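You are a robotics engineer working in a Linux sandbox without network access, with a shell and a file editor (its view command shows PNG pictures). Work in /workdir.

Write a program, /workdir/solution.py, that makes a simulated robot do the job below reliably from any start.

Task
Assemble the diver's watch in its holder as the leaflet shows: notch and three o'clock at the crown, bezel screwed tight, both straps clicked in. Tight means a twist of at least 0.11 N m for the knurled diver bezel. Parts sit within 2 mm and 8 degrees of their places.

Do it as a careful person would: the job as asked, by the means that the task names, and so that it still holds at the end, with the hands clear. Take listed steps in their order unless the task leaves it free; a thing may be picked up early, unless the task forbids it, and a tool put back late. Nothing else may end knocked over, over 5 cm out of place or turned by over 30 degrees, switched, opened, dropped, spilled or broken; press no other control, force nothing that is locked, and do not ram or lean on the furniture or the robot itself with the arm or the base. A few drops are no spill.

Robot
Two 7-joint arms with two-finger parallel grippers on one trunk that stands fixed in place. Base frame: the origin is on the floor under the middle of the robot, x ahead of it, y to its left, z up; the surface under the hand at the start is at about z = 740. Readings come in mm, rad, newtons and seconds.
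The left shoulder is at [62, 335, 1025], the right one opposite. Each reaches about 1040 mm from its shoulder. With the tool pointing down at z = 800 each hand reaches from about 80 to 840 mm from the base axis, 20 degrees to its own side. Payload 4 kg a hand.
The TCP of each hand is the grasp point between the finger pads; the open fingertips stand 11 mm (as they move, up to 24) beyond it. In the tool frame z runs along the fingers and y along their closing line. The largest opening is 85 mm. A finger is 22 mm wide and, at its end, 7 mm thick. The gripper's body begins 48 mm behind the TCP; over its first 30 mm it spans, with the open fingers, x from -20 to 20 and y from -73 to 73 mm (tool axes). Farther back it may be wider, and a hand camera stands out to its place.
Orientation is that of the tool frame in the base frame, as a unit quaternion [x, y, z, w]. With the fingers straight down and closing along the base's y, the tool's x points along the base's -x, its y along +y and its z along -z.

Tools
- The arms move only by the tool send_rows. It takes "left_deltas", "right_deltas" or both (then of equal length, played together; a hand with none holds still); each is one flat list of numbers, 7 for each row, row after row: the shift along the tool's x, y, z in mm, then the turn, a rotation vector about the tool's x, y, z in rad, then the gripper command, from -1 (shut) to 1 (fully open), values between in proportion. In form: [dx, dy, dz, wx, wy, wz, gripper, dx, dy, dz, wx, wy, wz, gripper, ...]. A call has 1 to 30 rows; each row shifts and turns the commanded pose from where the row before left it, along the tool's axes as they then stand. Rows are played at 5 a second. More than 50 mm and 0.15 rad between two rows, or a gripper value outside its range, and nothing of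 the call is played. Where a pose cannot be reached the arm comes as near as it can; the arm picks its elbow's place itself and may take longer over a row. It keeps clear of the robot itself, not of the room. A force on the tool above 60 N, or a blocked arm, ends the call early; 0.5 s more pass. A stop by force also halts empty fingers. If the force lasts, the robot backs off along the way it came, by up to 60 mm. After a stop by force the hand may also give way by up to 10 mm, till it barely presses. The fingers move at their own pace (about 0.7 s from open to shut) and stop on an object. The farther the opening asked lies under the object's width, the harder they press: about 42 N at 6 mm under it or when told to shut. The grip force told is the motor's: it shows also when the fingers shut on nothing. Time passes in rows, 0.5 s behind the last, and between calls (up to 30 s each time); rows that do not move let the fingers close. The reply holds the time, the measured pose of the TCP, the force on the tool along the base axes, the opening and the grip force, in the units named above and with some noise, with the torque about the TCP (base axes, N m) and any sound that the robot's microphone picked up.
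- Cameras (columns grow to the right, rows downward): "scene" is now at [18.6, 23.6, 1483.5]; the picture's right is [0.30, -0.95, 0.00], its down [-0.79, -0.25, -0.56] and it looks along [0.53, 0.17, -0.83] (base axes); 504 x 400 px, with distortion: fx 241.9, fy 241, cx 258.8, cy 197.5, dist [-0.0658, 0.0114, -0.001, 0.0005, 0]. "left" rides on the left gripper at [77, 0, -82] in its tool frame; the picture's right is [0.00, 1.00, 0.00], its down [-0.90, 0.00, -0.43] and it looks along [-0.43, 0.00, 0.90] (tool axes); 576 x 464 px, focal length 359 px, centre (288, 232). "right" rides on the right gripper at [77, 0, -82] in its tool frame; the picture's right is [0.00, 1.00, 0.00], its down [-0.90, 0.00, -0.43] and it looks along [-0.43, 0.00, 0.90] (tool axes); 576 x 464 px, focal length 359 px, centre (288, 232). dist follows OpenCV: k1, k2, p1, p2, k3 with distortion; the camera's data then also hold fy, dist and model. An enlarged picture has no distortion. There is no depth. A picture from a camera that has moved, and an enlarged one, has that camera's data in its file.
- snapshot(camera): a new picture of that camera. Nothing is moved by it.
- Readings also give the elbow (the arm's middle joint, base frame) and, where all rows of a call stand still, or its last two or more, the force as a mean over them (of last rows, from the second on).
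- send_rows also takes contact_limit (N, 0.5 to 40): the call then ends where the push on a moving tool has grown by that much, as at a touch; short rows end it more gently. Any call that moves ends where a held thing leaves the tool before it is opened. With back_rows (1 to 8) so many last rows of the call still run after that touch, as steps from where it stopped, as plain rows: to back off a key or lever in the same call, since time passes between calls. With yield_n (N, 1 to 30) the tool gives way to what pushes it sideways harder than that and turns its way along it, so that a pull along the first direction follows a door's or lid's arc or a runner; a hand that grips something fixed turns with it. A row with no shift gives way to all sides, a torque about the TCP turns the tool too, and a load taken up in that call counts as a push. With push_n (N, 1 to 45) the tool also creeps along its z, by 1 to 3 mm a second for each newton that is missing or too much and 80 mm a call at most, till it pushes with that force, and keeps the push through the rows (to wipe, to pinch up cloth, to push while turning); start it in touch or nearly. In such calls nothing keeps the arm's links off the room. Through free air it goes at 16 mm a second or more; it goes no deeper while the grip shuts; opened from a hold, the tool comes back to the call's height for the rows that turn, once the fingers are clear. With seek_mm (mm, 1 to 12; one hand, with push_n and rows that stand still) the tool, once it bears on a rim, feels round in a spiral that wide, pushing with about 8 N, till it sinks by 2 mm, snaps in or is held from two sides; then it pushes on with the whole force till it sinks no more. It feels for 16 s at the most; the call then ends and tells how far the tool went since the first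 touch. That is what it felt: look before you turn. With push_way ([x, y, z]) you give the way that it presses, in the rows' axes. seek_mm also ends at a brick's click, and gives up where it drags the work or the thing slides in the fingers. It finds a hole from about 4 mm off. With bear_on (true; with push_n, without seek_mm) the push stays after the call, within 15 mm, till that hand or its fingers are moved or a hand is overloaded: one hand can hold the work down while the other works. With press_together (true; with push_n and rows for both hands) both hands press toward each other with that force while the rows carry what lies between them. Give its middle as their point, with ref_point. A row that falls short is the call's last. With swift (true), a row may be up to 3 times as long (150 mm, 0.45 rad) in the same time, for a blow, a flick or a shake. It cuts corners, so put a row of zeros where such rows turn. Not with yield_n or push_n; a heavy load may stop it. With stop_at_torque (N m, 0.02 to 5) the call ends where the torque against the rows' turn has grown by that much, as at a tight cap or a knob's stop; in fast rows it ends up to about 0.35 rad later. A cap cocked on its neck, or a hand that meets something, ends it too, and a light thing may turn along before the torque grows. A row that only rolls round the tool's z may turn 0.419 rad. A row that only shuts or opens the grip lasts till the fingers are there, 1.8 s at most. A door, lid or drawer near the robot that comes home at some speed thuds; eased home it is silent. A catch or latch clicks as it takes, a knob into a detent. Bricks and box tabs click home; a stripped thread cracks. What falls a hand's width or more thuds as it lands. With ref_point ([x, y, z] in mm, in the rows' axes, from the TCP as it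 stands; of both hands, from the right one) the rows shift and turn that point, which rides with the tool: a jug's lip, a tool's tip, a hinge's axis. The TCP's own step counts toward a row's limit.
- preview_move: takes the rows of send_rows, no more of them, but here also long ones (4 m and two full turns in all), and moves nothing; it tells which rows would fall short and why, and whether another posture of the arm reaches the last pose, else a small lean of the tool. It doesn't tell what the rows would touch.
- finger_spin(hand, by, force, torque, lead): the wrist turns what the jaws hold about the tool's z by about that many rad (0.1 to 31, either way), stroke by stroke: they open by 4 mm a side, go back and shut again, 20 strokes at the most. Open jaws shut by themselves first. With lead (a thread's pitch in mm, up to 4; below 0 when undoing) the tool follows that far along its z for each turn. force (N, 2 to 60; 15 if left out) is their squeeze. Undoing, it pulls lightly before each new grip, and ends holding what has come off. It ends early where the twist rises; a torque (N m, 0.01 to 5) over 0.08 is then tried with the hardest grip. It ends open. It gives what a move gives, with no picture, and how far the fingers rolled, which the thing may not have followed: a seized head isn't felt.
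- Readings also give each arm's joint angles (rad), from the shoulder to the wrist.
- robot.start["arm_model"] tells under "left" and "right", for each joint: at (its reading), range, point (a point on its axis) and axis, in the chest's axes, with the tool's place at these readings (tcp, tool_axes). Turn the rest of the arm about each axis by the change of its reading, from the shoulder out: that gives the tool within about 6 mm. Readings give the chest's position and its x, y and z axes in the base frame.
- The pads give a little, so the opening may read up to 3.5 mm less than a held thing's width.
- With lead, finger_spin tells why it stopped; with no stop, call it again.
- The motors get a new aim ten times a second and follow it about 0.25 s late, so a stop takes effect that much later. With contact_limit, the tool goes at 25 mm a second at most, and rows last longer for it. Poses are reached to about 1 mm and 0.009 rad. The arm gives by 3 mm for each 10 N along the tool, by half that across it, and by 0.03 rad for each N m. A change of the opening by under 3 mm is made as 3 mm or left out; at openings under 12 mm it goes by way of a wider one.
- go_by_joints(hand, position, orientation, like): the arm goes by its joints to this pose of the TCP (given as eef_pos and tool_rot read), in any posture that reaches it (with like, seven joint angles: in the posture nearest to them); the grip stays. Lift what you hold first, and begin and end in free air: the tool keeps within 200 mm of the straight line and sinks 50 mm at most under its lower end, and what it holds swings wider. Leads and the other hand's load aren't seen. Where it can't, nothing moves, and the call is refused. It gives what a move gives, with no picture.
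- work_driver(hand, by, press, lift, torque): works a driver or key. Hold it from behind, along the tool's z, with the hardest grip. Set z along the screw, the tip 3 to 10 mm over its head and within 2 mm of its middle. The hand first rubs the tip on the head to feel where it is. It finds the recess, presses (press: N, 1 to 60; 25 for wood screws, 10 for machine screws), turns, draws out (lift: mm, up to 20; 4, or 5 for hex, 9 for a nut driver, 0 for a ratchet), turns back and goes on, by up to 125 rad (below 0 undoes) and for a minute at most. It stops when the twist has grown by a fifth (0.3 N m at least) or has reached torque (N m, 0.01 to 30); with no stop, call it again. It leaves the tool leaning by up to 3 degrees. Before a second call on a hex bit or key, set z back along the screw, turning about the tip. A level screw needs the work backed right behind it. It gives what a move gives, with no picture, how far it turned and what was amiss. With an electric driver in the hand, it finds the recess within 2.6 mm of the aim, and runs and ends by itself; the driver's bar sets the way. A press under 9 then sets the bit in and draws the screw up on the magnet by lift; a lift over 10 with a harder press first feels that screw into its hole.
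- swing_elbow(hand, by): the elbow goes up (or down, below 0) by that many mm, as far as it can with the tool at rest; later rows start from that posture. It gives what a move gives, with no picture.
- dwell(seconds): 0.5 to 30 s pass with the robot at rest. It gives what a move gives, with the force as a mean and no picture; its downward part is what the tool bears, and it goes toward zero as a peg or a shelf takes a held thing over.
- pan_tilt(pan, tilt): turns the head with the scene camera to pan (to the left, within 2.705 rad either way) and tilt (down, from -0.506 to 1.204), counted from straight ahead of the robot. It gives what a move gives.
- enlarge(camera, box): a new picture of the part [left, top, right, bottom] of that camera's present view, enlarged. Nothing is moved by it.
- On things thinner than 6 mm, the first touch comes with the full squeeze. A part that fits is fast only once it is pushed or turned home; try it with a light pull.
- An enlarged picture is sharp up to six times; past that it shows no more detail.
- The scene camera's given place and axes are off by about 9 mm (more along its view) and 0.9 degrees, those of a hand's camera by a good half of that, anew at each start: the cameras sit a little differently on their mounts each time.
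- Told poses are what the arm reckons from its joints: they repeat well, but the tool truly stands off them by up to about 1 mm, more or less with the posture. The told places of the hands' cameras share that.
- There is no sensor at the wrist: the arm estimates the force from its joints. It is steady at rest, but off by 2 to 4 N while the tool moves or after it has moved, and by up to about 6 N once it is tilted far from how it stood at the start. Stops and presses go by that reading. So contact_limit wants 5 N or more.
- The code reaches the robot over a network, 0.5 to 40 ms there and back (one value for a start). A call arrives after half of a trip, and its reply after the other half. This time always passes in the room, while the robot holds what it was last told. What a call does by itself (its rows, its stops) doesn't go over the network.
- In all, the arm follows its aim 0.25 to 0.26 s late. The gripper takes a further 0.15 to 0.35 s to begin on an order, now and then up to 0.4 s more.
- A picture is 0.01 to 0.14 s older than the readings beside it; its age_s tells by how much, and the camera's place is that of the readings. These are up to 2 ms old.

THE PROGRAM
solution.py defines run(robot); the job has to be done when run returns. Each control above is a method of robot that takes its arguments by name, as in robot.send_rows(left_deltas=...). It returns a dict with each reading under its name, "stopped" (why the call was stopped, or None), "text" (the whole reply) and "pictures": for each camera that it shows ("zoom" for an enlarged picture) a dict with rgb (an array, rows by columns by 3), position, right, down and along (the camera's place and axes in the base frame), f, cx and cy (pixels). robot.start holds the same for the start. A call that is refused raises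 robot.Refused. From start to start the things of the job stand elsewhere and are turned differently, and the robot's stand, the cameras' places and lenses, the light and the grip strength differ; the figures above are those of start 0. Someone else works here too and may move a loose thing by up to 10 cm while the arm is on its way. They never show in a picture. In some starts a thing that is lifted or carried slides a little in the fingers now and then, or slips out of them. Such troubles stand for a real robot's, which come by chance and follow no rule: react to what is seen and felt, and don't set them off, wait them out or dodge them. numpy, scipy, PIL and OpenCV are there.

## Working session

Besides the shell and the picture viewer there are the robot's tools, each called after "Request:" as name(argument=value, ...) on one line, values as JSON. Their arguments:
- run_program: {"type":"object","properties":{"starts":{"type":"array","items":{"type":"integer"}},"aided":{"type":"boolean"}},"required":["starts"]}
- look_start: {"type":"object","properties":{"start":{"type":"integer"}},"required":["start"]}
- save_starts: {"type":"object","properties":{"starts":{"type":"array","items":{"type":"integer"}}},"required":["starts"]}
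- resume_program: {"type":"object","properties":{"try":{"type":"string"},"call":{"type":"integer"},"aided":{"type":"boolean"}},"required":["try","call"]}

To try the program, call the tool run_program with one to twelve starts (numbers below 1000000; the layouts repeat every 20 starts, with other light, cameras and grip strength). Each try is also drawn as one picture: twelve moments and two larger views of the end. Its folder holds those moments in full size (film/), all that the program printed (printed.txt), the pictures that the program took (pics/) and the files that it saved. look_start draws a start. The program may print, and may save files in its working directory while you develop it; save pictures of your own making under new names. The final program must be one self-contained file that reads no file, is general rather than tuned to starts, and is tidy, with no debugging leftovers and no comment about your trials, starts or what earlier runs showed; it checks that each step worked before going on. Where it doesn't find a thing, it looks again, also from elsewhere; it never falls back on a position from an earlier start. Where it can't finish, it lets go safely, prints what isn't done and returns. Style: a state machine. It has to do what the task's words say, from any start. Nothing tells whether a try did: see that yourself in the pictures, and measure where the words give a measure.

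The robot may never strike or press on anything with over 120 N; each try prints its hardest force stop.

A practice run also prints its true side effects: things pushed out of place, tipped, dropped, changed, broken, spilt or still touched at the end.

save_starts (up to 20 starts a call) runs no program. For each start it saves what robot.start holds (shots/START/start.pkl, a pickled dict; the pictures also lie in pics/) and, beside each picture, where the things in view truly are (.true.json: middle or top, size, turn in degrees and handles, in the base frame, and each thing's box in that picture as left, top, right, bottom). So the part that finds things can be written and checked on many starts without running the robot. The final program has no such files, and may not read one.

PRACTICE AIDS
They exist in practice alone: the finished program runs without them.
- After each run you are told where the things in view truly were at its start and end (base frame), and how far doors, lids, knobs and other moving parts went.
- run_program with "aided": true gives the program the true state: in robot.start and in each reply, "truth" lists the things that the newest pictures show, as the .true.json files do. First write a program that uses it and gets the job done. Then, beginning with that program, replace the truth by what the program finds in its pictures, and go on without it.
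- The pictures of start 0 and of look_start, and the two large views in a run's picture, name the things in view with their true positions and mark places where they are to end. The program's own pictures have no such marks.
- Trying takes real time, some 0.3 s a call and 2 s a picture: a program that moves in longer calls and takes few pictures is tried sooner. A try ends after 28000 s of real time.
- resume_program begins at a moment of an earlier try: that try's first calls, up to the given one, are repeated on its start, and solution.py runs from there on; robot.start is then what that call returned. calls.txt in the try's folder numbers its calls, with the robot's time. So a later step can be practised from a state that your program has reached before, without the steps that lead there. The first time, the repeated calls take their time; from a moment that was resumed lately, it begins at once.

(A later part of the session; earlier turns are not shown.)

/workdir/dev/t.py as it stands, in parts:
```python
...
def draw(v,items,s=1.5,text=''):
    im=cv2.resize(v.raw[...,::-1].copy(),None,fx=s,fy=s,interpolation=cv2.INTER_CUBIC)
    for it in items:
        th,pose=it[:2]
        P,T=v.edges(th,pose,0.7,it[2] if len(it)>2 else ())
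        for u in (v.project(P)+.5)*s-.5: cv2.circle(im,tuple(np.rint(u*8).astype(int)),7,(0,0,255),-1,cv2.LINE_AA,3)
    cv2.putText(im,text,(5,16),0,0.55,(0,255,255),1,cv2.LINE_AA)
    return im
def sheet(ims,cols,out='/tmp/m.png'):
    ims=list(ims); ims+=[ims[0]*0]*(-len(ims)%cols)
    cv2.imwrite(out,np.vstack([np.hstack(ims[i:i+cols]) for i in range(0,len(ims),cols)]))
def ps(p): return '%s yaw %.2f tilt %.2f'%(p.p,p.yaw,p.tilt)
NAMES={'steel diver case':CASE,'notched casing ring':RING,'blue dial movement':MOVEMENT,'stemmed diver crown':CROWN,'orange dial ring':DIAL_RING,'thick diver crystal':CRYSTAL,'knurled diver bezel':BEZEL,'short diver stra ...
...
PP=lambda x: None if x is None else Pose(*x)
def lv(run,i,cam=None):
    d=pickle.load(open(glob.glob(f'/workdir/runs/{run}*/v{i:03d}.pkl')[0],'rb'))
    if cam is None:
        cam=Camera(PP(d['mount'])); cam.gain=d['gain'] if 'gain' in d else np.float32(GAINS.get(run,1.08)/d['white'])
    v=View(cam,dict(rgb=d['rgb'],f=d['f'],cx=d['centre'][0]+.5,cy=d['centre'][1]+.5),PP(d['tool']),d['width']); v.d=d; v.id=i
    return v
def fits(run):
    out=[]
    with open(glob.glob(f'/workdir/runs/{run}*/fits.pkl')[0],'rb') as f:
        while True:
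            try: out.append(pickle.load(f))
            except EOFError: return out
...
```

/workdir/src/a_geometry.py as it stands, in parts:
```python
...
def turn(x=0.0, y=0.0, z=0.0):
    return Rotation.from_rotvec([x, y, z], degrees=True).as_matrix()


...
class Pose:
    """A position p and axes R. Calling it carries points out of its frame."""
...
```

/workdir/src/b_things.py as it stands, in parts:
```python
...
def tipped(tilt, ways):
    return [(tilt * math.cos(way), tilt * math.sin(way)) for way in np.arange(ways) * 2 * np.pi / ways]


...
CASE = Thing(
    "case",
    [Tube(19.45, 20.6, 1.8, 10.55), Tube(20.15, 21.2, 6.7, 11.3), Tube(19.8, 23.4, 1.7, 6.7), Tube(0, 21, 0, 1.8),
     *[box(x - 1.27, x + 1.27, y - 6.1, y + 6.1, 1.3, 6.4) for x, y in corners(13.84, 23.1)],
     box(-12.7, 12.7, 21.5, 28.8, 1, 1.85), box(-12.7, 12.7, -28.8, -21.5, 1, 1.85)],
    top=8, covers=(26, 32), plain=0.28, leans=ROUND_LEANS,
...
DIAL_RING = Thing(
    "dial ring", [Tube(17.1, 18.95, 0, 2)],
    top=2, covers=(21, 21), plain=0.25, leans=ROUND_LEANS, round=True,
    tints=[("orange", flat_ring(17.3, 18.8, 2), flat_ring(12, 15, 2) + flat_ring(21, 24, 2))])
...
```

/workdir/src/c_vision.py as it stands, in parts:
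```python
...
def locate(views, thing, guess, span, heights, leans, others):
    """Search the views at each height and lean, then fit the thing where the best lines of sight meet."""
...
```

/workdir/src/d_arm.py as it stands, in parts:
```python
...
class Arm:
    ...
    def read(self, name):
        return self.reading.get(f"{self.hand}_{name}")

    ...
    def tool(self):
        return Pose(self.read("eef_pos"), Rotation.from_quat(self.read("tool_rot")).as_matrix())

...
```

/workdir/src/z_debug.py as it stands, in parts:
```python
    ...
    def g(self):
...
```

Request:
run_program(starts=[126,127,128,129,130,131], aided=true)

```text
start 126: the program ran to its end; ended at 1183 s after 721 calls; force stops 0; side effects: none; picture: runs/062_start126/film.png
truly, at the start (base frame, mm): steel diver case middle [552.0, 254.0, 765.0], turned -87.0 degrees; notched casing ring middle [510.0, 326.0, 761.0], turned -87.0 degrees; blue dial movement middle [459.0, 249.0, 763.0], turned -87.0 degrees; stemmed diver crown middle [563.0, 69.0, 763.0], turned -72.0 degrees; orange dial ring middle [400.0, 320.0, 760.0], turned -87.0 degrees; thick diver crystal middle [369.0, 244.0, 761.0], turned -87.0 degrees; knurled diver bezel middle [587.0, -5.0, 763.0], turned -72.0 degrees; short diver strap middle [434.0, 21.0, 762.0], turned -72.0 degrees; long diver strap middle [454.0, -48.0, 761.0], turned -72.0 degrees; case parts board middle [462.0, 285.0, 750.0], turned -87.0 degrees; strap parts board middle [486.0, 0.0, 752.0], turned -72.0 degrees; clock battery middle [407.0, -227.0, 761.0], turned -90.0 degrees; rubber shaft washer middle [407.0, -305.0, 760.0], turned -90.0 degrees; washer board middle [407.0, -315.0, 750.0], turned -90.0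 degrees; brass shaft washer middle [407.0, -360.0, 760.0], turned -90.0 degrees; blue dial pan middle [570.0, -330.0, 760.0], turned -90.0 degrees
truly, at the end (base frame, mm): steel diver case middle [520.0, 156.0, 770.0], turned -90.0 degrees; notched casing ring middle [520.0, 156.0, 768.0], turned -89.0 degrees; blue dial movement middle [520.0, 156.0, 770.0], turned -95.0 degrees; stemmed diver crown middle [520.0, 136.0, 768.0], turned -90.0 degrees; orange dial ring middle [498.0, 178.0, 763.0], turned -123.0 degrees; thick diver crystal middle [369.0, 244.0, 761.0], turned -87.0 degrees; knurled diver bezel middle [587.0, -5.0, 763.0], turned -72.0 degrees; short diver strap middle [434.0, 21.0, 762.0], turned -72.0 degrees; long diver strap middle [454.0, -48.0, 761.0], turned -72.0 degrees; case parts board middle [462.0, 285.0, 750.0], turned -87.0 degrees; blue dial pan middle [570.0, -330.0, 760.0], turned -90.0 degrees; knurled shaft nut middle [407.0, -415.0, 762.0], turned -90.0 degrees; dial rest middle [570.0, -330.0, 746.0], turned -90.0 degrees; brass shaft washer middle [407.0, -360.0, 760.0], turned -90.0 degrees; rubber shaft washer middle [407.0, -305.0, 760.0], turned -90.0 degrees; washer board middle [407.0, -315.0, 750.0], turned -90.0 degrees
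SET_DOWN, case: dropped on purpose
SET_DOWN, casing ring: dropped on purpose
SET_DOWN, movement: dropped on purpose
SLIDE_IN, crown: dropped on purpose
SET_DOWN, dial ring: dropped on purpose
The dial ring is nowhere to be seen.
Not done: dial ring, crystal, bezel, short strap, long strap

start 127: the program ran to its end; ended at 1247 s after 783 calls; force stops 0; side effects: none; picture: runs/062_start127/film.png
truly, at the start (base frame, mm): steel diver case middle [613.0, 391.0, 765.0], turned -81.0 degrees; notched casing ring middle [564.0, 458.0, 761.0], turned -81.0 degrees; blue dial movement middle [521.0, 376.0, 763.0], turned -81.0 degrees; stemmed diver crown middle [622.0, 190.0, 763.0], turned -72.0 degrees; orange dial ring middle [455.0, 441.0, 760.0], turned -81.0 degrees; thick diver crystal middle [432.0, 362.0, 761.0], turned -81.0 degrees; knurled diver bezel middle [646.0, 116.0, 763.0], turned -72.0 degrees; short diver strap middle [493.0, 141.0, 762.0], turned -72.0 degrees; long diver strap middle [513.0, 72.0, 761.0], turned -72.0 degrees; case parts board middle [520.0, 413.0, 750.0], turned -81.0 degrees; clock battery middle [407.0, -127.0, 761.0], turned -90.0 degrees; rubber shaft washer middle [407.0, -205.0, 760.0], turned -90.0 degrees; strap parts board middle [544.0, 121.0, 752.0], turned -72.0 degrees; washer board middle [407.0, -215.0, 750.0], turned -90.0 degrees; brass shaft washer middle [407.0, -260.0, 760.0], turned -90.0 degrees; blue dial pan middle [570.0, -230.0, 760.0], turned -90.0 degrees
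truly, at the end (base frame, mm): steel diver case middle [519.0, 256.0, 770.0], turned -89.0 degrees; notched casing ring middle [520.0, 256.0, 768.0], turned -89.0 degrees; blue dial movement middle [519.0, 256.0, 770.0], turned -93.0 degrees; stemmed diver crown middle [519.0, 235.0, 768.0], turned -83.0 degrees; orange dial ring middle [519.0, 256.0, 773.0], turned -78.0 degrees; thick diver crystal middle [503.0, 314.0, 742.0], turned -64.0 degrees; knurled diver bezel middle [646.0, 116.0, 763.0], turned -72.0 degrees; short diver strap middle [493.0, 142.0, 762.0], turned -72.0 degrees; long diver strap middle [513.0, 72.0, 761.0], turned -72.0 degrees; strap parts board middle [544.0, 121.0, 752.0], turned -72.0 degrees; case parts board middle [520.0, 413.0, 750.0], turned -81.0 degrees; leaflet middle [825.0, 179.0, 873.0], turned -87.0 degrees; knurled shaft nut middle [407.0, -315.0, 762.0], turned -90.0 degrees; brass shaft washer middle [407.0, -260.0, 760.0], turned -90.0 degrees; rubber shaft washer middle [407.0, -205.0, 760.0], turned -90.0 degrees; washer board middle [407.0, -215.0, 750.0], turned -90.0 degrees
SET_DOWN, case: dropped on purpose
SET_ASIDE, case: stopped in row 3 (left hand): the held thing left the tool; the commanded pose is now the measured one
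SET_ASIDE, case: stopped in row 3 (left hand): the held thing left the tool; the commanded pose is now the measured one
SET_DOWN, casing ring: dropped on purpose
SET_DOWN, movement: dropped on purpose
SLIDE_IN, crown: dropped on purpose
SET_DOWN, dial ring: dropped on purpose
SET_DOWN, crystal: dropped on purpose
FEEL, crystal: the fingers met nothing
FEEL, crystal: the fingers met nothing
FEEL, crystal: the fingers met nothing
FEEL, crystal: the fingers met nothing
FEEL, crystal: the fingers met nothing
FEEL, crystal: the fingers met nothing
FEEL, crystal: the fingers met nothing
FEEL, crystal: the fingers met nothing
Not done: crystal, bezel, short strap, long strap

start 128: the program ran to its end; ended at 787 s after 436 calls; force stops 0; side effects: none; picture: runs/062_start128/film.png
truly, at the start (base frame, mm): steel diver case middle [664.0, 270.0, 765.0], turned -90.0 degrees; notched casing ring middle [627.0, 344.0, 761.0], turned -90.0 degrees; blue dial movement middle [571.0, 270.0, 763.0], turned -90.0 degrees; stemmed diver crown middle [694.0, -19.0, 763.0], turned -113.0 degrees; orange dial ring middle [517.0, 344.0, 760.0], turned -90.0 degrees; thick diver crystal middle [481.0, 270.0, 761.0], turned -90.0 degrees; knurled diver bezel middle [663.0, -90.0, 763.0], turned -113.0 degrees; short diver strap middle [565.0, 31.0, 762.0], turned -113.0 degrees; long diver strap middle [534.0, -34.0, 761.0], turned -113.0 degrees; strap parts board middle [590.0, -19.0, 752.0], turned -113.0 degrees; clock battery middle [507.0, -227.0, 761.0], turned -90.0 degrees; case parts board middle [576.0, 306.0, 750.0], turned -90.0 degrees; rubber shaft washer middle [507.0, -305.0, 760.0], turned -90.0 degrees; washer board middle [507.0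, -315.0, 750.0], turned -90.0 degrees; brass shaft washer middle [507.0, -360.0, 760.0], turned -90.0 degrees; blue dial pan middle [670.0, -330.0, 760.0], turned -90.0 degrees
truly, at the end (base frame, mm): steel diver case middle [621.0, 156.0, 770.0], turned -90.0 degrees; notched casing ring middle [621.0, 156.0, 768.0], turned -90.0 degrees; blue dial movement middle [621.0, 156.0, 770.0], turned -90.0 degrees; stemmed diver crown middle [691.0, -4.0, 753.0], turned -129.0 degrees; orange dial ring middle [517.0, 344.0, 760.0], turned -90.0 degrees; thick diver crystal middle [481.0, 270.0, 761.0], turned -90.0 degrees; knurled diver bezel middle [663.0, -90.0, 763.0], turned -113.0 degrees; short diver strap middle [565.0, 31.0, 762.0], turned -113.0 degrees; long diver strap middle [535.0, -34.0, 761.0], turned -113.0 degrees; strap parts board middle [590.0, -19.0, 752.0], turned -113.0 degrees; leaflet middle [942.0, 45.0, 873.0], turned -89.0 degrees; knurled shaft nut middle [507.0, -415.0, 762.0], turned -90.0 degrees; brass shaft washer middle [507.0, -360.0, 760.0], turned -90.0 degrees; rubber shaft washer middle [507.0, -305.0, 760.0], turned -90.0 degrees; washer board middle [507.0, -315.0, 750.0], turned -90.0 degrees; clock battery middle [507.0, -227.0, 761.0], turned -90.0 degrees
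SET_DOWN, case: dropped on purpose
SET_DOWN, casing ring: dropped on purpose
SET_DOWN, movement: dropped on purpose
SLIDE_IN, crown: dropped on purpose
DRAG, crown: there is no room for the fingers
DRAG, crown: there is no room for the fingers
DRAG, crown: there is no room for the fingers
DRAG, crown: there is no room for the fingers
DRAG, crown: there is no room for the fingers
DRAG, crown: there is no room for the fingers
DRAG, crown: there is no room for the fingers
DRAG, crown: there is no room for the fingers
Not done: crown, dial ring, crystal, bezel, short strap, long strap

start 129: the program ran to its end; ended at 757 s after 436 calls; force stops 0; side effects: none; picture: runs/062_start129/film.png
truly, at the start (base frame, mm): steel diver case middle [500.0, 236.0, 765.0], turned -120.0 degrees; notched casing ring middle [504.0, 319.0, 761.0], turned -120.0 degrees; blue dial movement middle [420.0, 283.0, 763.0], turned -120.0 degrees; stemmed diver crown middle [543.0, 83.0, 763.0], turned -81.0 degrees; orange dial ring middle [409.0, 374.0, 760.0], turned -120.0 degrees; knurled diver bezel middle [555.0, 6.0, 763.0], turned -81.0 degrees; short diver strap middle [408.0, 56.0, 762.0], turned -81.0 degrees; long diver strap middle [416.0, -15.0, 761.0], turned -81.0 degrees; case parts board middle [442.0, 311.0, 750.0], turned -120.0 degrees; strap parts board middle [455.0, 27.0, 752.0], turned -81.0 degrees; clock battery middle [307.0, -227.0, 761.0], turned -90.0 degrees; leaflet middle [730.0, 239.0, 873.0], turned -85.0 degrees; rubber shaft washer middle [307.0, -305.0, 760.0], turned -90.0 degrees; washer board middle [307.0, -315.0, 750.0], turned -90.0 degrees
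truly, at the end (base frame, mm): steel diver case middle [420.0, 154.0, 770.0], turned -90.0 degrees; notched casing ring middle [420.0, 154.0, 768.0], turned -90.0 degrees; blue dial movement middle [420.0, 154.0, 770.0], turned -91.0 degrees; stemmed diver crown middle [552.0, 102.0, 753.0], turned -84.0 degrees; orange dial ring middle [409.0, 375.0, 760.0], turned -120.0 degrees; knurled diver bezel middle [578.0, 22.0, 763.0], turned -81.0 degrees; short diver strap middle [432.0, 71.0, 762.0], turned -81.0 degrees; long diver strap middle [440.0, 0.0, 761.0], turned -81.0 degrees; strap parts board middle [480.0, 43.0, 752.0], turned -81.0 degrees; leaflet middle [730.0, 239.0, 873.0], turned -85.0 degrees; case parts board middle [442.0, 312.0, 750.0], turned -120.0 degrees; knurled shaft nut middle [307.0, -415.0, 762.0], turned -90.0 degrees; brass shaft washer middle [307.0, -360.0, 760.0], turned -90.0 degrees; rubber shaft washer middle [307.0, -305.0, 760.0], turned -90.0 degrees; blue dial pan middle [470.0, -330.0, 760.0], turned -90.0 degrees; washer board middle [307.0, -315.0, 750.0], turned -90.0 degrees
SET_DOWN, case: dropped on purpose
SET_DOWN, casing ring: dropped on purpose
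SET_DOWN, movement: dropped on purpose
SLIDE_IN, crown: dropped on purpose
PICK, crown: stopped in row 7 (left hand): the force on the tool changed by as much as was asked; the commanded pose now lies on the row's line, as far along as the tool got
PICK, crown: stopped in row 7 (left hand): the force on the tool changed by as much as was asked; the commanded pose now lies on the row's line, as far along as the tool got
PICK, crown: stopped in row 6 (left hand): the force on the tool changed by as much as was asked; the commanded pose now lies on the row's line, as far along as the tool got
PICK, crown: stopped in row 7 (left hand): the force on the tool changed by as much as was asked; the commanded pose now lies on the row's line, as far along as the tool got
DRAG, crown: there is no room for the fingers
DRAG, crown: there is no room for the fingers
DRAG, crown: there is no room for the fingers
DRAG, crown: there is no room for the fingers
Not done: crown, dial ring, crystal, bezel, short strap, long strap

start 130: the program ran to its end; ended at 1817 s after 1144 calls; force stops 0; side effects: none; picture: runs/062_start130/film.png
truly, at the start (base frame, mm): steel diver case middle [679.0, 284.0, 765.0], turned -94.0 degrees; notched casing ring middle [647.0, 360.0, 761.0], turned -94.0 degrees; blue dial movement middle [586.0, 291.0, 763.0], turned -94.0 degrees; stemmed diver crown middle [692.0, 59.0, 763.0], turned -81.0 degrees; orange dial ring middle [537.0, 369.0, 760.0], turned -94.0 degrees; thick diver crystal middle [497.0, 298.0, 761.0], turned -94.0 degrees; knurled diver bezel middle [703.0, -18.0, 763.0], turned -81.0 degrees; short diver strap middle [557.0, 32.0, 762.0], turned -81.0 degrees; long diver strap middle [565.0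, -39.0, 761.0], turned -81.0 degrees; case parts board middle [594.0, 326.0, 750.0], turned -94.0 degrees; clock battery middle [457.0, -227.0, 761.0], turned -90.0 degrees; strap parts board middle [604.0, 3.0, 752.0], turned -81.0 degrees; rubber shaft washer middle [457.0, -305.0, 760.0], turned -90.0 degrees; washer board middle [457.0, -315.0, 750.0], turned -90.0 degrees; brass shaft washer middle [457.0, -360.0, 760.0], turned -90.0 degrees; blue dial pan middle [620.0, -330.0, 760.0], turned -90.0 degrees
truly, at the end (base frame, mm): steel diver case middle [570.0, 156.0, 770.0], turned -90.0 degrees; notched casing ring middle [570.0, 156.0, 768.0], turned -90.0 degrees; blue dial movement middle [570.0, 156.0, 769.0], turned -92.0 degrees; stemmed diver crown middle [570.0, 136.0, 768.0], turned -90.0 degrees; orange dial ring middle [570.0, 156.0, 773.0], turned -150.0 degrees; thick diver crystal middle [570.0, 156.0, 775.0], turned -130.0 degrees; knurled diver bezel middle [570.0, 156.0, 775.0], turned -113.0 degrees; short diver strap middle [639.0, 156.0, 769.0], turned -90.0 degrees; long diver strap middle [488.0, 157.0, 768.0], turned -91.0 degrees; strap parts board middle [604.0, 3.0, 752.0], turned -81.0 degrees; case parts board middle [594.0, 326.0, 750.0], turned -94.0 degrees; blue dial pan middle [620.0, -330.0, 760.0], turned -90.0 degrees; knurled shaft nut middle [457.0, -415.0, 762.0], turned -90.0 degrees; brass shaft washer middle [457.0, -360.0, 760.0], turned -90.0 degrees; dial rest middle [620.0, -330.0, 746.0], turned -90.0 degrees; rubber shaft washer middle [457.0, -305.0, 760.0], turned -90.0 degrees
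SET_DOWN, case: dropped on purpose
SET_DOWN, casing ring: dropped on purpose
SET_DOWN, movement: dropped on purpose
TURN_OVER, movement: stopped in row 14 (right hand): the held thing left the tool; the commanded pose is now the measured one
SLIDE_IN, crown: dropped on purpose
SET_DOWN, dial ring: dropped on purpose
PICK, dial ring: something is in the way of the hand
SET_DOWN, crystal: dropped on purpose
PICK, crystal: something is in the way of the hand
LAY_ON, bezel: dropped on purpose
LAY_ON, short strap: dropped on purpose
PICK, short strap: something is in the way of the hand
PICK, short strap: stopped in row 8 (left hand): the force on the tool changed by as much as was asked; the commanded pose now lies on the row's line, as far along as the tool got
LAY_ON, long strap: dropped on purpose
The watch is assembled.

start 131: the program ran to its end; ended at 1075 s after 703 calls; force stops 0; side effects: none; picture: runs/062_start131/film.png
truly, at the start (base frame, mm): steel diver case middle [534.0, 263.0, 765.0], turned -88.0 degrees; notched casing ring middle [493.0, 336.0, 761.0], turned -88.0 degrees; blue dial movement middle [441.0, 260.0, 763.0], turned -88.0 degrees; stemmed diver crown middle [555.0, 79.0, 763.0], turned -87.0 degrees; orange dial ring middle [383.0, 332.0, 760.0], turned -88.0 degrees; thick diver crystal middle [351.0, 257.0, 761.0], turned -88.0 degrees; knurled diver bezel middle [559.0, 1.0, 763.0], turned -87.0 degrees; short diver strap middle [418.0, 66.0, 762.0], turned -87.0 degrees; long diver strap middle [419.0, -6.0, 761.0], turned -87.0 degrees; strap parts board middle [462.0, 32.0, 752.0], turned -87.0 degrees; case parts board middle [445.0, 296.0, 750.0], turned -88.0 degrees; clock battery middle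 [357.0, -227.0, 761.0], turned -90.0 degrees; rubber shaft washer middle [357.0, -305.0, 760.0], turned -90.0 degrees; blue dial pan middle [520.0, -330.0, 760.0], turned -90.0 degrees; leaflet middle [800.0, 73.0, 873.0], turned -88.0 degrees; washer board middle [357.0, -315.0, 750.0], turned -90.0 degrees
truly, at the end (base frame, mm): steel diver case middle [469.0, 155.0, 770.0], turned -88.0 degrees; notched casing ring middle [470.0, 155.0, 768.0], turned -86.0 degrees; blue dial movement middle [469.0, 155.0, 770.0], turned -86.0 degrees; stemmed diver crown middle [470.0, 135.0, 768.0], turned -89.0 degrees; orange dial ring middle [469.0, 155.0, 773.0], turned -110.0 degrees; thick diver crystal middle [391.0, 172.0, 755.0], turned -20.0 degrees; knurled diver bezel middle [559.0, 1.0, 763.0], turned -87.0 degrees; short diver strap middle [418.0, 66.0, 762.0], turned -87.0 degrees; long diver strap middle [419.0, -6.0, 761.0], turned -87.0 degrees; strap parts board middle [462.0, 32.0, 752.0], turned -87.0 degrees; case parts board middle [445.0, 296.0, 750.0], turned -88.0 degrees; blue dial pan middle [520.0, -330.0, 760.0], turned -90.0 degrees; knurled shaft nut middle [357.0, -415.0, 762.0], turned -90.0 degrees; brass shaft washer middle [357.0, -360.0, 760.0], turned -90.0 degrees; dial rest middle [520.0, -330.0, 746.0], turned -90.0 degrees; rubber shaft washer middle [357.0, -305.0, 760.0], turned -90.0 degrees
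SET_DOWN, case: dropped on purpose
SET_DOWN, casing ring: dropped on purpose
SET_DOWN, movement: dropped on purpose
SLIDE_IN, crown: dropped on purpose
SET_DOWN, dial ring: dropped on purpose
SET_DOWN, crystal: dropped on purpose
FEEL, crystal: the fingers met nothing
FEEL, crystal: the fingers met nothing
FEEL, crystal: the fingers met nothing
FEEL, crystal: the fingers met nothing
FEEL, crystal: the fingers met nothing
FEEL, crystal: the fingers met nothing
FEEL, crystal: the fingers met nothing
FEEL, crystal: the fingers met nothing
Not done: crystal, bezel, short strap, long strap
```

```bash
cd /workdir; grep -v "fit \|survey\| cal \|key " runs/062_start129/log.txt | awk '/^FIND crown/{f=1} f' | cut -c1-175 | sed 's/  */ /g' | head -90
```

```text
FIND crown call 265 t 427 cpu 123 w 84.7/0.1 
PICK crown call 269 t 432 cpu 123 w 84.7/0.1 
 grip of 6 part [543.76 83.09 759.31] yaw -81.5 tilt 0.0 cost 0 side -81 tips [ 2.39 -15.97 1.6 ] w 8.3 pitch 0.0 grounded False proper True
 land 6 [0.06 0.31 0.05] yaw 0.25 F [-2.5 -0.1 1.4]
 T stemmed diver crown [543.0, 83.0, 763.0] -81.0 0 [759.0, 768.0]
SLIDE_IN crown call 279 t 445 cpu 124 w 8.4/30.1 
 . 280 tips [ 88.27 125.67 21.95] b 8.8 F [-1.4 -0.8 -1.8] Mz -0.29 w 8.4 30.2
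 T stemmed diver crown [543.0, 83.0, 788.0] -81.0 0 [784.0, 792.0]
 DROP at row 0 of 6
 . 281 tips [70.42 62.57 22.3 ] b 4.1 F [ 0.4 -0.5 0.2] Mz -0.05 w 16.3 0.1
 T stemmed diver crown [524.0, 88.0, 753.0] -85.0 0 [749.0, 757.0]
 . 282 tips [70.52 63.07 22.6 ] b 4.2 F [ 0.92 -0.31 -0.22] Mz -0.06 w 16.3 0.0
 TROUBLE Trouble('dropped on purpose')
RECOVER crown call 282 t 449 cpu 124 w 16.3/0.0 
FIND crown call 287 t 460 cpu 124 w 85.1/0.1 
 stray [522.8 85.6 764.31]
PICK crown call 304 t 480 cpu 136 w 85.1/0.0 
DRAG crown call 304 t 480 cpu 136 w 85.1/0.0 
 grip of 2 part [525.49 88.66 749.31] yaw -85.5 tilt 0.0 cost 60 side -85 tips [ 6.51 11.11 1.75] w 8.3 pitch 0.0 grounded False proper False
 . 306 tips [ 66.14 104.71 34.68] b -29.7 F [ 0.7 -1.2 0.2] Mz 0.0 w 85.1 0.0
 . 307 tips [ 66.15 104.59 21.2 ] b -29.7 F [ 0.69 -1.19 0.18] Mz 0.0 w 0.0 31.6
 . 308 tips [ 66.25 104.49 -1. ] b -29.7 F [ 0.1 -1.7 0.6] Mz 0.05 w 0.0 31.3
 . 309 tips [ 66.35 104.49 -1. ] b -29.7 F [ 0.13 -1.67 0.55] Mz 0.05 w 0.0 31.7
 . 310 tips [ 66.25 104.79 -3.2 ] b -29.7 F [ 0.74 -1.59 0.21] Mz 0.16 w 0.0 31.5
 . 311 tips [ 66.35 104.69 -5.8 ] b -29.7 F [ 0.86 -1.77 -0.04] Mz 0.17 w 0.0 31.2
 . 312 tips [ 66.35 104.89 -6.9 ] b -29.7 F [ 0.65 -1.9 3.15] Mz 0.15 w 0.0 31.8
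 . 313 tips [ 66.37 104.96 -7. ] b -29.7 F [-0.18 -3.24 7.63] Mz 0.15 w 0.0 31.6
 . 314 tips [ 48.76 114.23 -10.7 ] b -29.7 F [-0.9 -2.4 0.1] Mz -0.01 w 0.0 31.1
 T stemmed diver crown [534.0, 97.0, 753.0] -89.0 37 [746.0, 760.0]
 T knurled diver bezel [562.0, 16.0, 763.0] -81.0 0 [759.0, 766.0]
 T short diver strap [415.0, 64.0, 762.0] -81.0 0 [759.0, 764.0]
 T long diver strap [424.0, -7.0, 761.0] -81.0 0 [759.0, 763.0]
 T strap parts board [463.0, 36.0, 752.0] -81.0 0 [740.0, 765.0]
FIND crown call 314 t 500 cpu 136 w 0.0/31.1 
 T stemmed diver crown [534.0, 97.0, 753.0] -90.0 30 [747.0, 759.0]
PICK crown call 320 t 506 cpu 144 w 85.1/0.0 
DRAG crown call 320 t 506 cpu 144 w 85.1/0.0 
 grip of 2 part [534.88 97.37 749.31] yaw -89.6 tilt 0.0 cost 60 side -90 tips [11.26 6.35 1.75] w 8.3 pitch 0.0 grounded False proper False
 . 321 tips [ 52.08 114.81 35.08] b 43.4 F [-0.6 -3.3 -0.5] Mz 0.02 w 85.1 0.0
 . 322 tips [ 55. 114.37 33.88] b 81.8 F [-0.9 -2. 0.3] Mz -0.07 w 85.1 0.2
 . 323 tips [ 58.15 113.77 34.78] b 120.4 F [-1. -1.1 -0.5] Mz -0.13 w 85.1 0.1
 . 324 tips [ 57.99 113.64 21.1 ] b 120.4 F [-1.08 -1.13 -0.78] Mz -0.14 w 0.0 32.6
 . 325 tips [ 57.79 113.74 0.5 ] b 120.4 F [ 0.5 -2.4 5.4] Mz 0.06 w 0.0 32.2
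 . 326 tips [ 57.79 113.74 0.5 ] b 120.4 F [ 0.51 -2.38 5.35] Mz 0.07 w 0.0 32.8
 . 327 tips [ 58.1 114.5 -3.3] b 120.4 F [ 0. -2.62 3.49] Mz -0.04 w 0.0 33.2
 T stemmed diver crown [536.0, 97.0, 753.0] -90.0 30 [747.0, 759.0]
 T knurled diver bezel [563.0, 15.0, 763.0] -81.0 0 [759.0, 766.0]
 T short diver strap [416.0, 64.0, 762.0] -81.0 0 [759.0, 764.0]
 T long diver strap [425.0, -7.0, 761.0] -81.0 0 [759.0, 763.0]
 T strap parts board [464.0, 36.0, 752.0] -81.0 0 [740.0, 765.0]
 . 328 tips [ 57.19 113.74 -6.1 ] b 120.4 F [ 0.15 -2.13 2.01] Mz 0.07 w 0.0 33.1
 . 329 tips [ 57.19 114.14 -6.9 ] b 120.4 F [ 0.68 -2.84 2.29] Mz 0.15 w 0.0 32.8
 . 330 tips [ 57.22 114.2 -7. ] b 120.4 F [-0.5 -3.06 5.04] Mz 0.14 w 0.0 32.1
 . 331 tips [ 57.22 114.2 -7.4 ] b 120.4 F [-1.4 -4.79 10.14] Mz 0.13 w 0.0 31.9
 . 332 tips [ 56.43 113.95 -8.4 ] b 120.4 F [-1.89 -5.45 13.5 ] Mz 0.02 w 0.0 32.4
 . 333 tips [ 51.02 128.92 -11.5 ] b 120.1 F [ 2.81 -8.6 6.9 ] Mz -0.05 w 0.0 32.3
 T stemmed diver crown [549.0, 100.0, 752.0] -84.0 31 [744.0, 760.0]
 T knurled diver bezel [575.0, 18.0, 763.0] -82.0 0 [759.0, 766.0]
 T short diver strap [429.0, 69.0, 762.0] -81.0 0 [759.0, 764.0]
 T long diver strap [437.0, -2.0, 761.0] -81.0 0 [759.0, 763.0]
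 T strap parts board [476.0, 40.0, 752.0] -82.0 0 [740.0, 765.0]
FIND crown call 333 t 533 cpu 144 w 0.0/32.3 
 T stemmed diver crown [552.0, 102.0, 753.0] -84.0 30 [747.0, 759.0]
 T knurled diver bezel [578.0, 22.0, 763.0] -81.0 0 [759.0, 766.0]
 T short diver strap [431.0, 71.0, 762.0] -81.0 0 [759.0, 764.0]
 T long diver strap [440.0, 0.0, 761.0] -81.0 0 [759.0, 763.0]
 T strap parts board [479.0, 43.0, 752.0] -81.0 0 [740.0, 765.0]
PICK crown call 340 t 541 cpu 151 w 85.1/0.0 
 grip of 2 part [552.68 102.43 749.31] yaw -84.2 tilt 0.0 cost 60 side -84 tips [ 0.02 -0.15 1.6 ] w 8.3 pitch 0.0 grounded False proper False
 ! 343 send_rows ["stopped in row 7 (left hand): the force on the tool changed by as much as was asked; the commanded pose now lies on the row's line, as far along as the
 TROUBLE Trouble("stopped in row 7 (left hand): the force on the tool changed by as much as was asked; the commanded pose now lies on the row's line, as far along as the tool
RECOVER crown call 343 t 553 cpu 151 w 17.7/0.0 
FIND crown call 348 t 564 cpu 151 w 85.1/0.1 
PICK crown call 353 t 570 cpu 158 w 85.1/0.0 
 grip of 2 part [552.64 102.39 749.31] yaw -83.9 tilt 0.0 cost 160 side -84 tips [ 0.02 -0.15 1.6 ] w 8.3 pitch 0.0 grounded False proper False
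 ! 356 send_rows ["stopped in row 7 (left hand): the force on the tool changed by as much as was asked; the commanded pose now lies on the row's line, as far along as the
 TROUBLE Trouble("stopped in row 7 (left hand): the force on the tool changed by as much as was asked; the commanded pose now lies on the row's line, as far along as the tool
RECOVER crown call 356 t 582 cpu 158 w 17.7/0.0 
FIND crown call 361 t 593 cpu 158 w 84.7/0.1 
PICK crown call 366 t 598 cpu 166 w 84.7/0.0 
 grip of 2 part [552.64 102.44 749.31] yaw -83.9 tilt 0.0 cost 260 side -84 tips [ 0.02 -0.15 1.6 ] w 8.3 pitch 0.0 grounded False proper False
DRAG crown call 366 t 598 cpu 166 w 84.7/0.0 
 grip of 6 part [552.64 102.44 749.31] yaw -83.9 tilt 0.0 cost 0 side -84 tips [ 14.73 -16.06 1.75] w 8.3 pitch 0.0 grounded False proper True
 . 367 tips [ 52.17 132.35 33.71] b 48.1 F [ 0.1 -2.1 -0.3] Mz -0.04 w 84.7 0.0
 . 368 tips [ 52.77 131.81 33.51] b 90.1 F [-0.5 -1.1 -1.1] Mz -0.05 w 84.7 0.1
 . 369 tips [ 52.64 131.91 20.3 ] b 90.1 F [-0.51 -1.08 -1.1 ] Mz -0.04 w 0.0 33.8
 . 370 tips [ 52.79 132.41 1. ] b 90.0 F [-0.09 -3.8 5.7 ] Mz 0.07 w 0.0 33.3
 . 371 tips [ 52.79 132.41 1. ] b 90.0 F [-0.12 -3.69 5.59] Mz 0.05 w 0.0 34.0
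 . 372 tips [ 52.84 132.41 1. ] b 90.1 F [-1.76 -6.15 10.08] Mz 0.06 w 0.0 33.8
 . 373 tips [ 52.79 132.46 0.9 ] b 90.0 F [-1.19 -6.03 13.05] Mz 0.06 w 0.0 33.8
```

```bash
cd /workdir; f() { grep -v "key \| cal \| \. \|land " runs/062_start$1/log.txt | awk "/DROP/{n++} n>=$2" | cut -c1-150 | sed 's/  */ /g' | head -$3; }; f 127 6 42; echo ======; f 131 6 30; echo =====; f 126 5 30
```

```text
 DROP at row 4 of 6
 T stemmed diver crown [520.0, 236.0, 768.0] -90.0 5 [763.0, 774.0]
 T thick diver crystal [503.0, 314.0, 742.0] -64.0 0 [740.0, 743.0]
 TROUBLE Trouble('dropped on purpose')
RECOVER crystal call 563 t 920 cpu 235 w 47.4/0.0 
CHECK crystal call 568 t 931 cpu 235 w 85.1/0.1 
 fit case [107, 108] [-1.12 0.05 0. ] yaw -0.2 tilt 0.0 met 0.48 moved [ 0.01 -0.06 0. ] [ 0. -0. -0.17]
 fit case [107, 108] [-0.89 -0.03 0.33] yaw -0.4 tilt 0.8 met 0.51 moved [ 0.23 -0.08 0.33] [ 0.31 -0.76 -0.2 ]
 fit crystal [107, 108] [-0.06 -0.36 9.65] yaw -0.2 tilt 1.3 met 0.53 moved [ 1.06 -0.41 -0.25] [ 1.24 0.39 -0. ]
 fit crystal [107, 108] [-0.07 -0.36 9.6 ] yaw -0.2 tilt 1.7 met 0.53 moved [ 1.05 -0.41 -1.3 ] [ 1.56 0.6 -0. ]
 fit crystal [107, 108] [ 0.87 -1.1 13.06] yaw -0.2 tilt 2.8 met 0.46 moved [ 2. -1.15 -1.84] [ 1.84 2.11 -0. ]
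 fit crystal [107, 108] [ 0.78 -0.8 14.05] yaw -0.2 tilt 2.3 met 0.39 moved [ 1.9 -0.84 -4.85] [ 1.39 -1.78 -0. ]
FEEL crystal call 574 t 937 cpu 236 w 85.1/0.0 
 TROUBLE Trouble('the fingers met nothing')
RECOVER crystal call 584 t 950 cpu 236 w 0.0/24.4 
 T stemmed diver crown [520.0, 236.0, 768.0] -90.0 9 [763.0, 774.0]
FIND crystal call 590 t 963 cpu 236 w 85.1/0.0 
 fit crystal [109, 110] [-0.77 -0.07 1.28] yaw 11.9 tilt 24.3 met 0.47 moved [-0.57 0.24 0. ] [-3.4 1.97 0. ]
 fit crystal [109, 110] [-1.51 0.22 0.33] yaw 13.1 tilt 30.8 met 0.49 moved [-0.5 -0.05 0. ] [-2.41 -4.67 0. ]
 fit crystal [109, 110] [ 0.34 -0.52 3.46] yaw 11.4 tilt 17.8 met 0.45 moved [-0.47 -0.16 -0.11] [-7.68 0.04 0. ]
 fit crystal [109, 110] [-0.56 0.01 1.47] yaw 9.3 tilt 20.1 met 0.46 moved [-0.62 0.15 -0.37] [-3.23 -4.15 0. ]
CHECK crystal call 596 t 969 cpu 242 w 85.1/0.1 
 fit case [111, 112] [-0.99 0.32 0. ] yaw -0.4 tilt 0.0 met 0.45 moved [0.13 0.27 0. ] [ 0. -0. -0.22]
 fit case [111, 112] [-0.91 0.36 0.02] yaw -0.7 tilt 0.9 met 0.47 moved [0.08 0.03 0.02] [ 0.68 -0.63 -0.23]
 fit crystal [111, 112] [ 0.01 -0.08 9.5 ] yaw -0.4 tilt 0.5 met 0.53 moved [ 1. -0.39 -0.4 ] [ 0.46 -0.27 -0. ]
 fit crystal [111, 112] [-0.03 -0.05 9.25] yaw -0.4 tilt 0.8 met 0.53 moved [ 0.96 -0.37 -1.65] [ 0.53 0.61 -0. ]
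 fit crystal [111, 112] [ 0.92 -0.75 12.93] yaw -0.4 tilt 1.6 met 0.44 moved [ 1.92 -1.06 -1.97] [ 0.83 1.32 -0. ]
 fit crystal [111, 112] [ 0.06 -0.23 13.9 ] yaw -0.5 tilt 5.7 met 0.36 moved [ 1.05 -0.54 -5. ] [ 0.59 -5.64 -0. ]
FEEL crystal call 602 t 979 cpu 244 w 85.1/0.1 
 TROUBLE Trouble('the fingers met nothing')
RECOVER crystal call 612 t 992 cpu 244 w 0.0/24.5 
 T stemmed diver crown [520.0, 236.0, 768.0] -88.0 9 [763.0, 774.0]
FIND crystal call 618 t 1005 cpu 244 w 85.1/0.1 
 fit crystal [113, 114] [-0.59 0.1 1.22] yaw 11.5 tilt 23.4 met 0.41 moved [-0.55 0.49 0.45] [-1.52 0.12 0. ]
 fit crystal [113, 114] [-1.66 0.68 -0.61] yaw 12.3 tilt 29.6 met 0.44 moved [-0.34 0.3 -0.53] [-1.36 -6.63 0. ]
 fit crystal [113, 114] [ 0.16 -0.51 2.73] yaw 12.2 tilt 21.3 met 0.47 moved [-0.18 0.33 0.08] [-5.1 2.49 0. ]
 fit crystal [113, 114] [-0.85 0.78 4.71] yaw 13.3 tilt 28.3 met 0.30 moved [-0.99 0.86 -1.75] [-7.71 -4.76 -0. ]
CHECK crystal call 624 t 1011 cpu 250 w 85.1/0.1 
 fit case [115, 116] [-0.83 0.18 0. ] yaw -0.0 tilt 0.0 met 0.51 moved [ 0.16 -0.14 0. ] [ 0. -0. 0.41]
 fit case [115, 116] [-0.65 0.14 0.3 ] yaw -0.1 tilt 0.6 met 0.53 moved [ 0.18 -0.05 0.3 ] [ 0.17 -0.53 -0.08]
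 fit crystal [115, 116] [-0.26 -0.07 8.88] yaw -0.0 tilt 2.0 met 0.51 moved [ 0.57 -0.25 -1.02] [ 1.59 1.24 -0. ]
 fit crystal [115, 116] [-0.33 0.01 8.64] yaw -0.0 tilt 2.7 met 0.54 moved [ 0.49 -0.17 -2.26] [ 1.83 1.93 -0. ]
======
 DROP at row 4 of 7
 T thick diver crystal [391.0, 172.0, 755.0] -20.0 129 [734.0, 777.0]
 TROUBLE Trouble('dropped on purpose')
RECOVER crystal call 482 t 742 cpu 178 w 47.2/0.1 
CHECK crystal call 487 t 754 cpu 178 w 85.2/0.1 
 fit case [90, 91] [-0.98 -0.03 0. ] yaw -0.1 tilt 0.0 met 0.55 moved [-0.2 0.1 0. ] [-0. 0. -0.08]
 fit case [90, 91] [-0.96 -0.02 0.09] yaw -0.1 tilt 0.2 met 0.56 moved [0.02 0.01 0.09] [-0.01 0.2 -0.01]
 fit crystal [90, 91] [-0.61 0.27 8.92] yaw -0.1 tilt 1.9 met 0.55 moved [ 0.37 0.3 -0.98] [-1.88 0.4 -0. ]
 fit crystal [90, 91] [-1.04 -0.02 9.49] yaw -0.4 tilt 7.9 met 0.52 moved [-0.05 0.01 -1.41] [-4.71 6.34 -0. ]
 fit crystal [90, 91] [-0.95 0.07 9.71] yaw -0.4 tilt 7.4 met 0.51 moved [ 0.03 0.1 -5.19] [-4.83 5.67 -0. ]
 fit crystal [90, 91] [ 0.47 0.95 13.44] yaw -0.0 tilt 5.1 met 0.50 moved [ 1.45 0.98 -5.46] [-4.53 -2.39 0. ]
FEEL crystal call 494 t 762 cpu 179 w 85.2/0.0 
 TROUBLE Trouble('the fingers met nothing')
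RECOVER crystal call 504 t 774 cpu 179 w 0.0/32.3 
 T steel diver case [469.0, 155.0, 770.0] -88.0 0 [764.0, 775.0]
 T notched casing ring [469.0, 155.0, 768.0] -87.0 0 [766.0, 771.0]
 T blue dial movement [469.0, 155.0, 770.0] -88.0 0 [766.0, 773.0]
 T stemmed diver crown [469.0, 135.0, 768.0] -87.0 9 [763.0, 774.0]
 T orange dial ring [469.0, 155.0, 773.0] -111.0 0 [772.0, 774.0]
FIND crystal call 510 t 787 cpu 179 w 85.2/0.0 
 fit crystal [92, 93] [-0.8 -0.54 6.19] yaw 2.9 tilt 29.5 met 0.31 moved [-1.63 1. -1.94] [-6.54 -7.11 -0. ]
 fit crystal [92, 93] [-0.22 -1.05 1.02] yaw -2.0 tilt 30.7 met 0.39 moved [-0.29 0.18 0.23] [ 5.21 -3.24 -0. ]
 fit crystal [92, 93] [ 0.92 -0.64 2.89] yaw 0.6 tilt 20.0 met 0.38 moved [-0.3 0.31 0.61] [ 4.25 -2.38 0. ]
 fit crystal [92, 93] [ 0.25 -1.31 7.7 ] yaw -1.8 tilt 35.3 met 0.38 moved [-1.97 0.09 -0.09] [-3.64 -3.18 -0. ]
CHECK crystal call 516 t 793 cpu 185 w 85.2/0.1 
 fit case [94, 95] [-0.17 -1.22 0. ] yaw 2.2 tilt 0.0 met 0.54 moved [ 0.81 -1.19 0. ] [-0. 0. 2.3]
 fit case [94, 95] [-0.09 -1.18 0.22] yaw 2.1 tilt 0.2 met 0.57 moved [0.08 0.04 0.22] [-0.01 0.18 -0.03]
 fit crystal [94, 95] [-0.03 -1.13 8.99] yaw 2.2 tilt 0.7 met 0.54 moved [ 0.15 0.08 -0.91] [-0.58 -0.43 -0. ]
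 fit crystal [94, 95] [-0.49 -1.23 9.11] yaw 1.9 tilt 8.6 met 0.47 moved [-0.32 -0. -1.79] [-3.32 7.99 -0. ]
 fit crystal [94, 95] [-0.04 -0.97 9.91] yaw 1.8 tilt 9.2 met 0.50 moved [ 0.14 0.25 -4.99] [-7.03 6.01 0. ]
=====
 DROP at row 7 of 9
 T orange dial ring [499.0, 175.0, 763.0] -123.0 56 [743.0, 783.0]
 TROUBLE Trouble('dropped on purpose')
RECOVER dial ring call 533 t 913 cpu 245 w 46.4/0.1 
FIND dial ring call 538 t 924 cpu 245 w 85.1/0.1 
 stray [506.8 188. 764.81]
 survey dial ring [(498.0, 183.0, 0), (477.0, 162.0, 0), (525.0, 194.0, 0)]
STIR dial ring call 573 t 971 cpu 272 w 85.1/0.1 
 T orange dial ring [499.0, 176.0, 763.0] -123.0 56 [743.0, 783.0]
FIND dial ring call 578 t 986 cpu 272 w 0.0/32.2 
 stray [508.4 188. 764.81]
 survey dial ring [(498.0, 184.0, 0), (341.0, 18.0, 0), (477.0, 163.0, 0)]
STIR dial ring call 609 t 1032 cpu 293 w 84.8/0.0 
 T stemmed diver crown [520.0, 136.0, 768.0] -90.0 7 [763.0, 774.0]
 T orange dial ring [498.0, 177.0, 763.0] -123.0 54 [743.0, 783.0]
 T orange dial ring [498.0, 178.0, 763.0] -123.0 53 [743.0, 782.0]
FIND dial ring call 615 t 1049 cpu 293 w 0.0/28.8 
 stray [507.6 189.6 764.81]
 survey dial ring [(498.0, 186.0, 0), (477.0, 166.0, 0)]
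STIR dial ring call 640 t 1080 cpu 307 w 85.1/0.2 
FIND dial ring call 647 t 1098 cpu 307 w 0.0/31.9 
 stray [507.6 189.6 764.81]
 survey dial ring [(497.0, 186.0, 0), (476.0, 165.0, 0), (525.0, 195.0, 0)]
 survey dial ring []
 survey dial ring []
 survey dial ring []
 survey dial ring []
GIVE_UP dial ring call 719 t 1180 cpu 331 w 85.1/0.0 
LEAVE dial ring call 720 t 1182 cpu 331 w 85.1/0.1 
```

```bash
cd /workdir; cat > dev/vw.py <<'E'
# list close FIND views of a step: vw.py RUN STEP
exec(open('/workdir/dev/t.py').read())
r,step=sys.argv[1],int(sys.argv[2]); name=list(NAMES)[step]; out=[]
for f in sorted(glob.glob(f'/workdir/runs/{r}/v*.pkl')):
    i=int(f[-7:-4]); v=lv(r,i); t=v.d['truth'].get(name)
    if v.d['step']==step and v.tool.p[2]<900 and t and math.dist(t[0][:2],v.tool.p[:2])<45: out.append((i,v.d['state'],np.round(v.tool.p[:2]).tolist(),t[0],t[2]))
for o in out[:int(sys.argv[3]) if len(sys.argv)>3 else 8]: print(*o)
E
python3 dev/vw.py 062_start126 4; python3 dev/vw.py 062_start131 5;  python3 - <<'E'
exec(open('/workdir/dev/t.py').read())
R=[]
for r in [g[14:] for g in sorted(glob.glob('/workdir/runs/06[012]_*')+glob.glob('/workdir/runs/055_*'))]:
    best={}
    for name,ids,p,met,p0,doubt,others,about,state in fits(r):
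        if name=='crystal' and state=='FIND': best[tuple(ids)]=max(best.get(tuple(ids),0),met)
    R+=[round(float(m),2) for m in best.values()][:1]
print(sorted(R))
E
grep -v "key \| cal \| \. \|land " runs/062_start130/log.txt | awk "/DROP/{n++} n>=6" | cut -c1-150 | sed 's/  */ /g' | head -40
```

```text
101 FIND [401.0, 317.0] [400.0, 320.0, 760.0] 0
109 FIND [498.0, 183.0] [499.0, 175.0, 763.0] 56
111 FIND [520.0, 156.0] [499.0, 175.0, 763.0] 56
112 FIND [514.0, 209.0] [499.0, 175.0, 763.0] 56
113 FIND [477.0, 162.0] [499.0, 175.0, 763.0] 56
115 FIND [525.0, 194.0] [499.0, 175.0, 763.0] 56
123 FIND [498.0, 184.0] [499.0, 176.0, 763.0] 56
126 FIND [514.0, 210.0] [499.0, 176.0, 763.0] 56
89 FIND [351.0, 257.0] [351.0, 257.0, 761.0] 0
[0.33, 0.39, 0.4, 0.41, 0.41, 0.42, 0.42, 0.43, 0.45, 0.45, 0.46, 0.46, 0.46, 0.46, 0.49, 0.5, 0.5, 0.51, 0.51, 0.53, 0.53, 0.56, 0.56]
 DROP at row 2 of 7
 T thick diver crystal [536.0, 227.0, 742.0] -92.0 0 [740.0, 743.0]
 TROUBLE Trouble('dropped on purpose')
RECOVER crystal call 570 t 917 cpu 222 w 46.8/0.1 
FIND crystal call 575 t 928 cpu 222 w 85.0/0.0 
 stray [366. 347.2 763.81]
 survey crystal [(351.0, 342.0, 0), (532.0, 226.0, 0), (643.0, 263.0, 0)]
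 fit crystal [110, 111] [-72.17 -34.5 -23.5 ] yaw -4.2 tilt 0.3 met 0.40 moved [-4.02 -0.76 -5.37] [ 5.73 10.37 -0. ]
 fit crystal [110, 111] [-72.31 -34.5 -23.63] yaw -4.2 tilt 0.3 met 0.41 moved [-1.34 1.14 -3.25] [11.72 0.19 -0. ]
 fit crystal [110, 111] [-68.73 -33.72 -12.06] yaw -3.5 tilt 29.3 met 0.15 moved [-0.91 -1.16 -1.77] [ 6.74 -1.17 0. ]
 fit crystal [110, 111] [-33.85 -16.7 -5.31] yaw -6.1 tilt 35.4 met 0.08 moved [-0.56 0.34 0. ] [1.97 5.3 0. ]
 fit crystal [110, 111] [-72.4 -34.51 -23.82] yaw -4.2 tilt 0.0 met 0.40 moved [-0.09 -0.02 0. ] [-0. 0. -0.]
PICK crystal call 598 t 954 cpu 235 w 85.0/0.0 
 grip of 4 part [534.72 227.49 739.81] yaw -94.3 tilt 0.0 cost 46 side 56 tips [4.38 6.43 8.14] w 38.3 pitch 45 grounded True proper True
 T steel diver case [570.0, 155.0, 770.0] -90.0 0 [764.0, 776.0]
 T notched casing ring [570.0, 155.0, 768.0] -89.0 0 [766.0, 771.0]
 T stemmed diver crown [570.0, 136.0, 768.0] -90.0 38 [762.0, 775.0]
 T orange dial ring [570.0, 155.0, 773.0] -148.0 0 [772.0, 774.0]
 T steel diver case [570.0, 155.0, 770.0] -89.0 0 [764.0, 776.0]
 T notched casing ring [569.0, 155.0, 768.0] -89.0 0 [766.0, 771.0]
 T orange dial ring [569.0, 155.0, 773.0] -148.0 0 [772.0, 774.0]
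 T notched casing ring [569.0, 155.0, 769.0] -89.0 0 [766.0, 771.0]
 T stemmed diver crown [570.0, 135.0, 768.0] -90.0 38 [762.0, 775.0]
 TROUBLE Trouble('something is in the way of the hand')
RECOVER crystal call 611 t 979 cpu 235 w 47.2/1.2 
 T steel diver case [569.0, 155.0, 770.0] -89.0 0 [764.0, 776.0]
 T steel diver case [569.0, 155.0, 770.0] -89.0 0 [764.0, 775.0]
 T notched casing ring [569.0, 155.0, 768.0] -89.0 0 [766.0, 771.0]
 T stemmed diver crown [569.0, 136.0, 768.0] -90.0 38 [761.0, 775.0]
FIND crystal call 616 t 989 cpu 235 w 85.0/0.2 
 fit crystal [112, 113] [-71.93 -34.18 -22.92] yaw -4.1 tilt 0.3 met 0.39 moved [0.16 0.06 0.33] [-0.34 0.02 -0. ]
 fit crystal [112, 113] [-71.91 -34.19 -22.87] yaw -4.1 tilt 0.5 met 0.39 moved [-0.94 0.04 -2.24] [11.52 0. 0. ]
 fit crystal [112, 113] [-71.92 -34.18 -22.93] yaw -4.1 tilt 0.5 met 0.39 moved [-0.09 0.05 1.6 ] [ 5.55 -10.3 -0. ]
 fit crystal [112, 113] [-71.92 -34.2 -22.88] yaw -4.1 tilt 0.3 met 0.40 moved [-0.34 0.39 1.74] [ -6.3 -10.32 -0. ]
 fit crystal [112, 113] [-72.13 -34.21 -23.44] yaw -4.1 tilt 0.0 met 0.34 moved [-0.2 -0.03 0. ] [-0. 0. -0.]
PICK crystal call 622 t 995 cpu 242 w 85.0/0.1 
 grip of 4 part [535.02 227.22 739.81] yaw -94.2 tilt 0.0 cost 50 side 86 tips [0.57 7.76 8.14] w 38.3 pitch 45 grounded True proper True
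 T thick diver crystal [536.0, 227.0, 742.0] -92.0 0 [740.0, 744.0]
SET_DOWN crystal call 636 t 1023 cpu 242 w 37.8/18.0 
 T thick diver crystal [535.0, 228.0, 786.0] -92.0 0 [784.0, 788.0]
```

```bash
cd /workdir; cat > /tmp/t7.py <<'E'
exec(open('dev/t.py').read())
ims=[]
for r,ids,th,g in (('062_start126',(108,109),DIAL_RING,(498,183)),('062_start126',(122,123),DIAL_RING,(498,184))):
    vs=[lv(r,i) for i in ids]; h=PP(vs[0].d['holder']); levels=h.p[2]+np.array((-5,-15,-24,2,11)); case=PP(vs[0].d['case'])
    guess=Pose([g[0],g[1],h.p[2]-5],turn(z=-90)); t=time.time()
    p,met=locate(vs,th,guess,30,levels,[(0,0)]+th.leans+tipped(48,16)+tipped(58,18),[(CASE,case)])
    print(ps(p),met,time.time()-t)
    ims+=[cv2.resize(draw(v,[(th,p)],1.0),None,fx=.7,fy=.7,interpolation=cv2.INTER_AREA) for v in vs]
sheet(ims,2)
E
python3 /tmp/t7.py
```

```text
[499.39 174.39 763.61] yaw -106.17 tilt 56.26 0.5464294822053383 13.972201585769653
[499.46 174.89 763.68] yaw -106.40 tilt 55.84 0.4845781995057984 13.104021549224854
```

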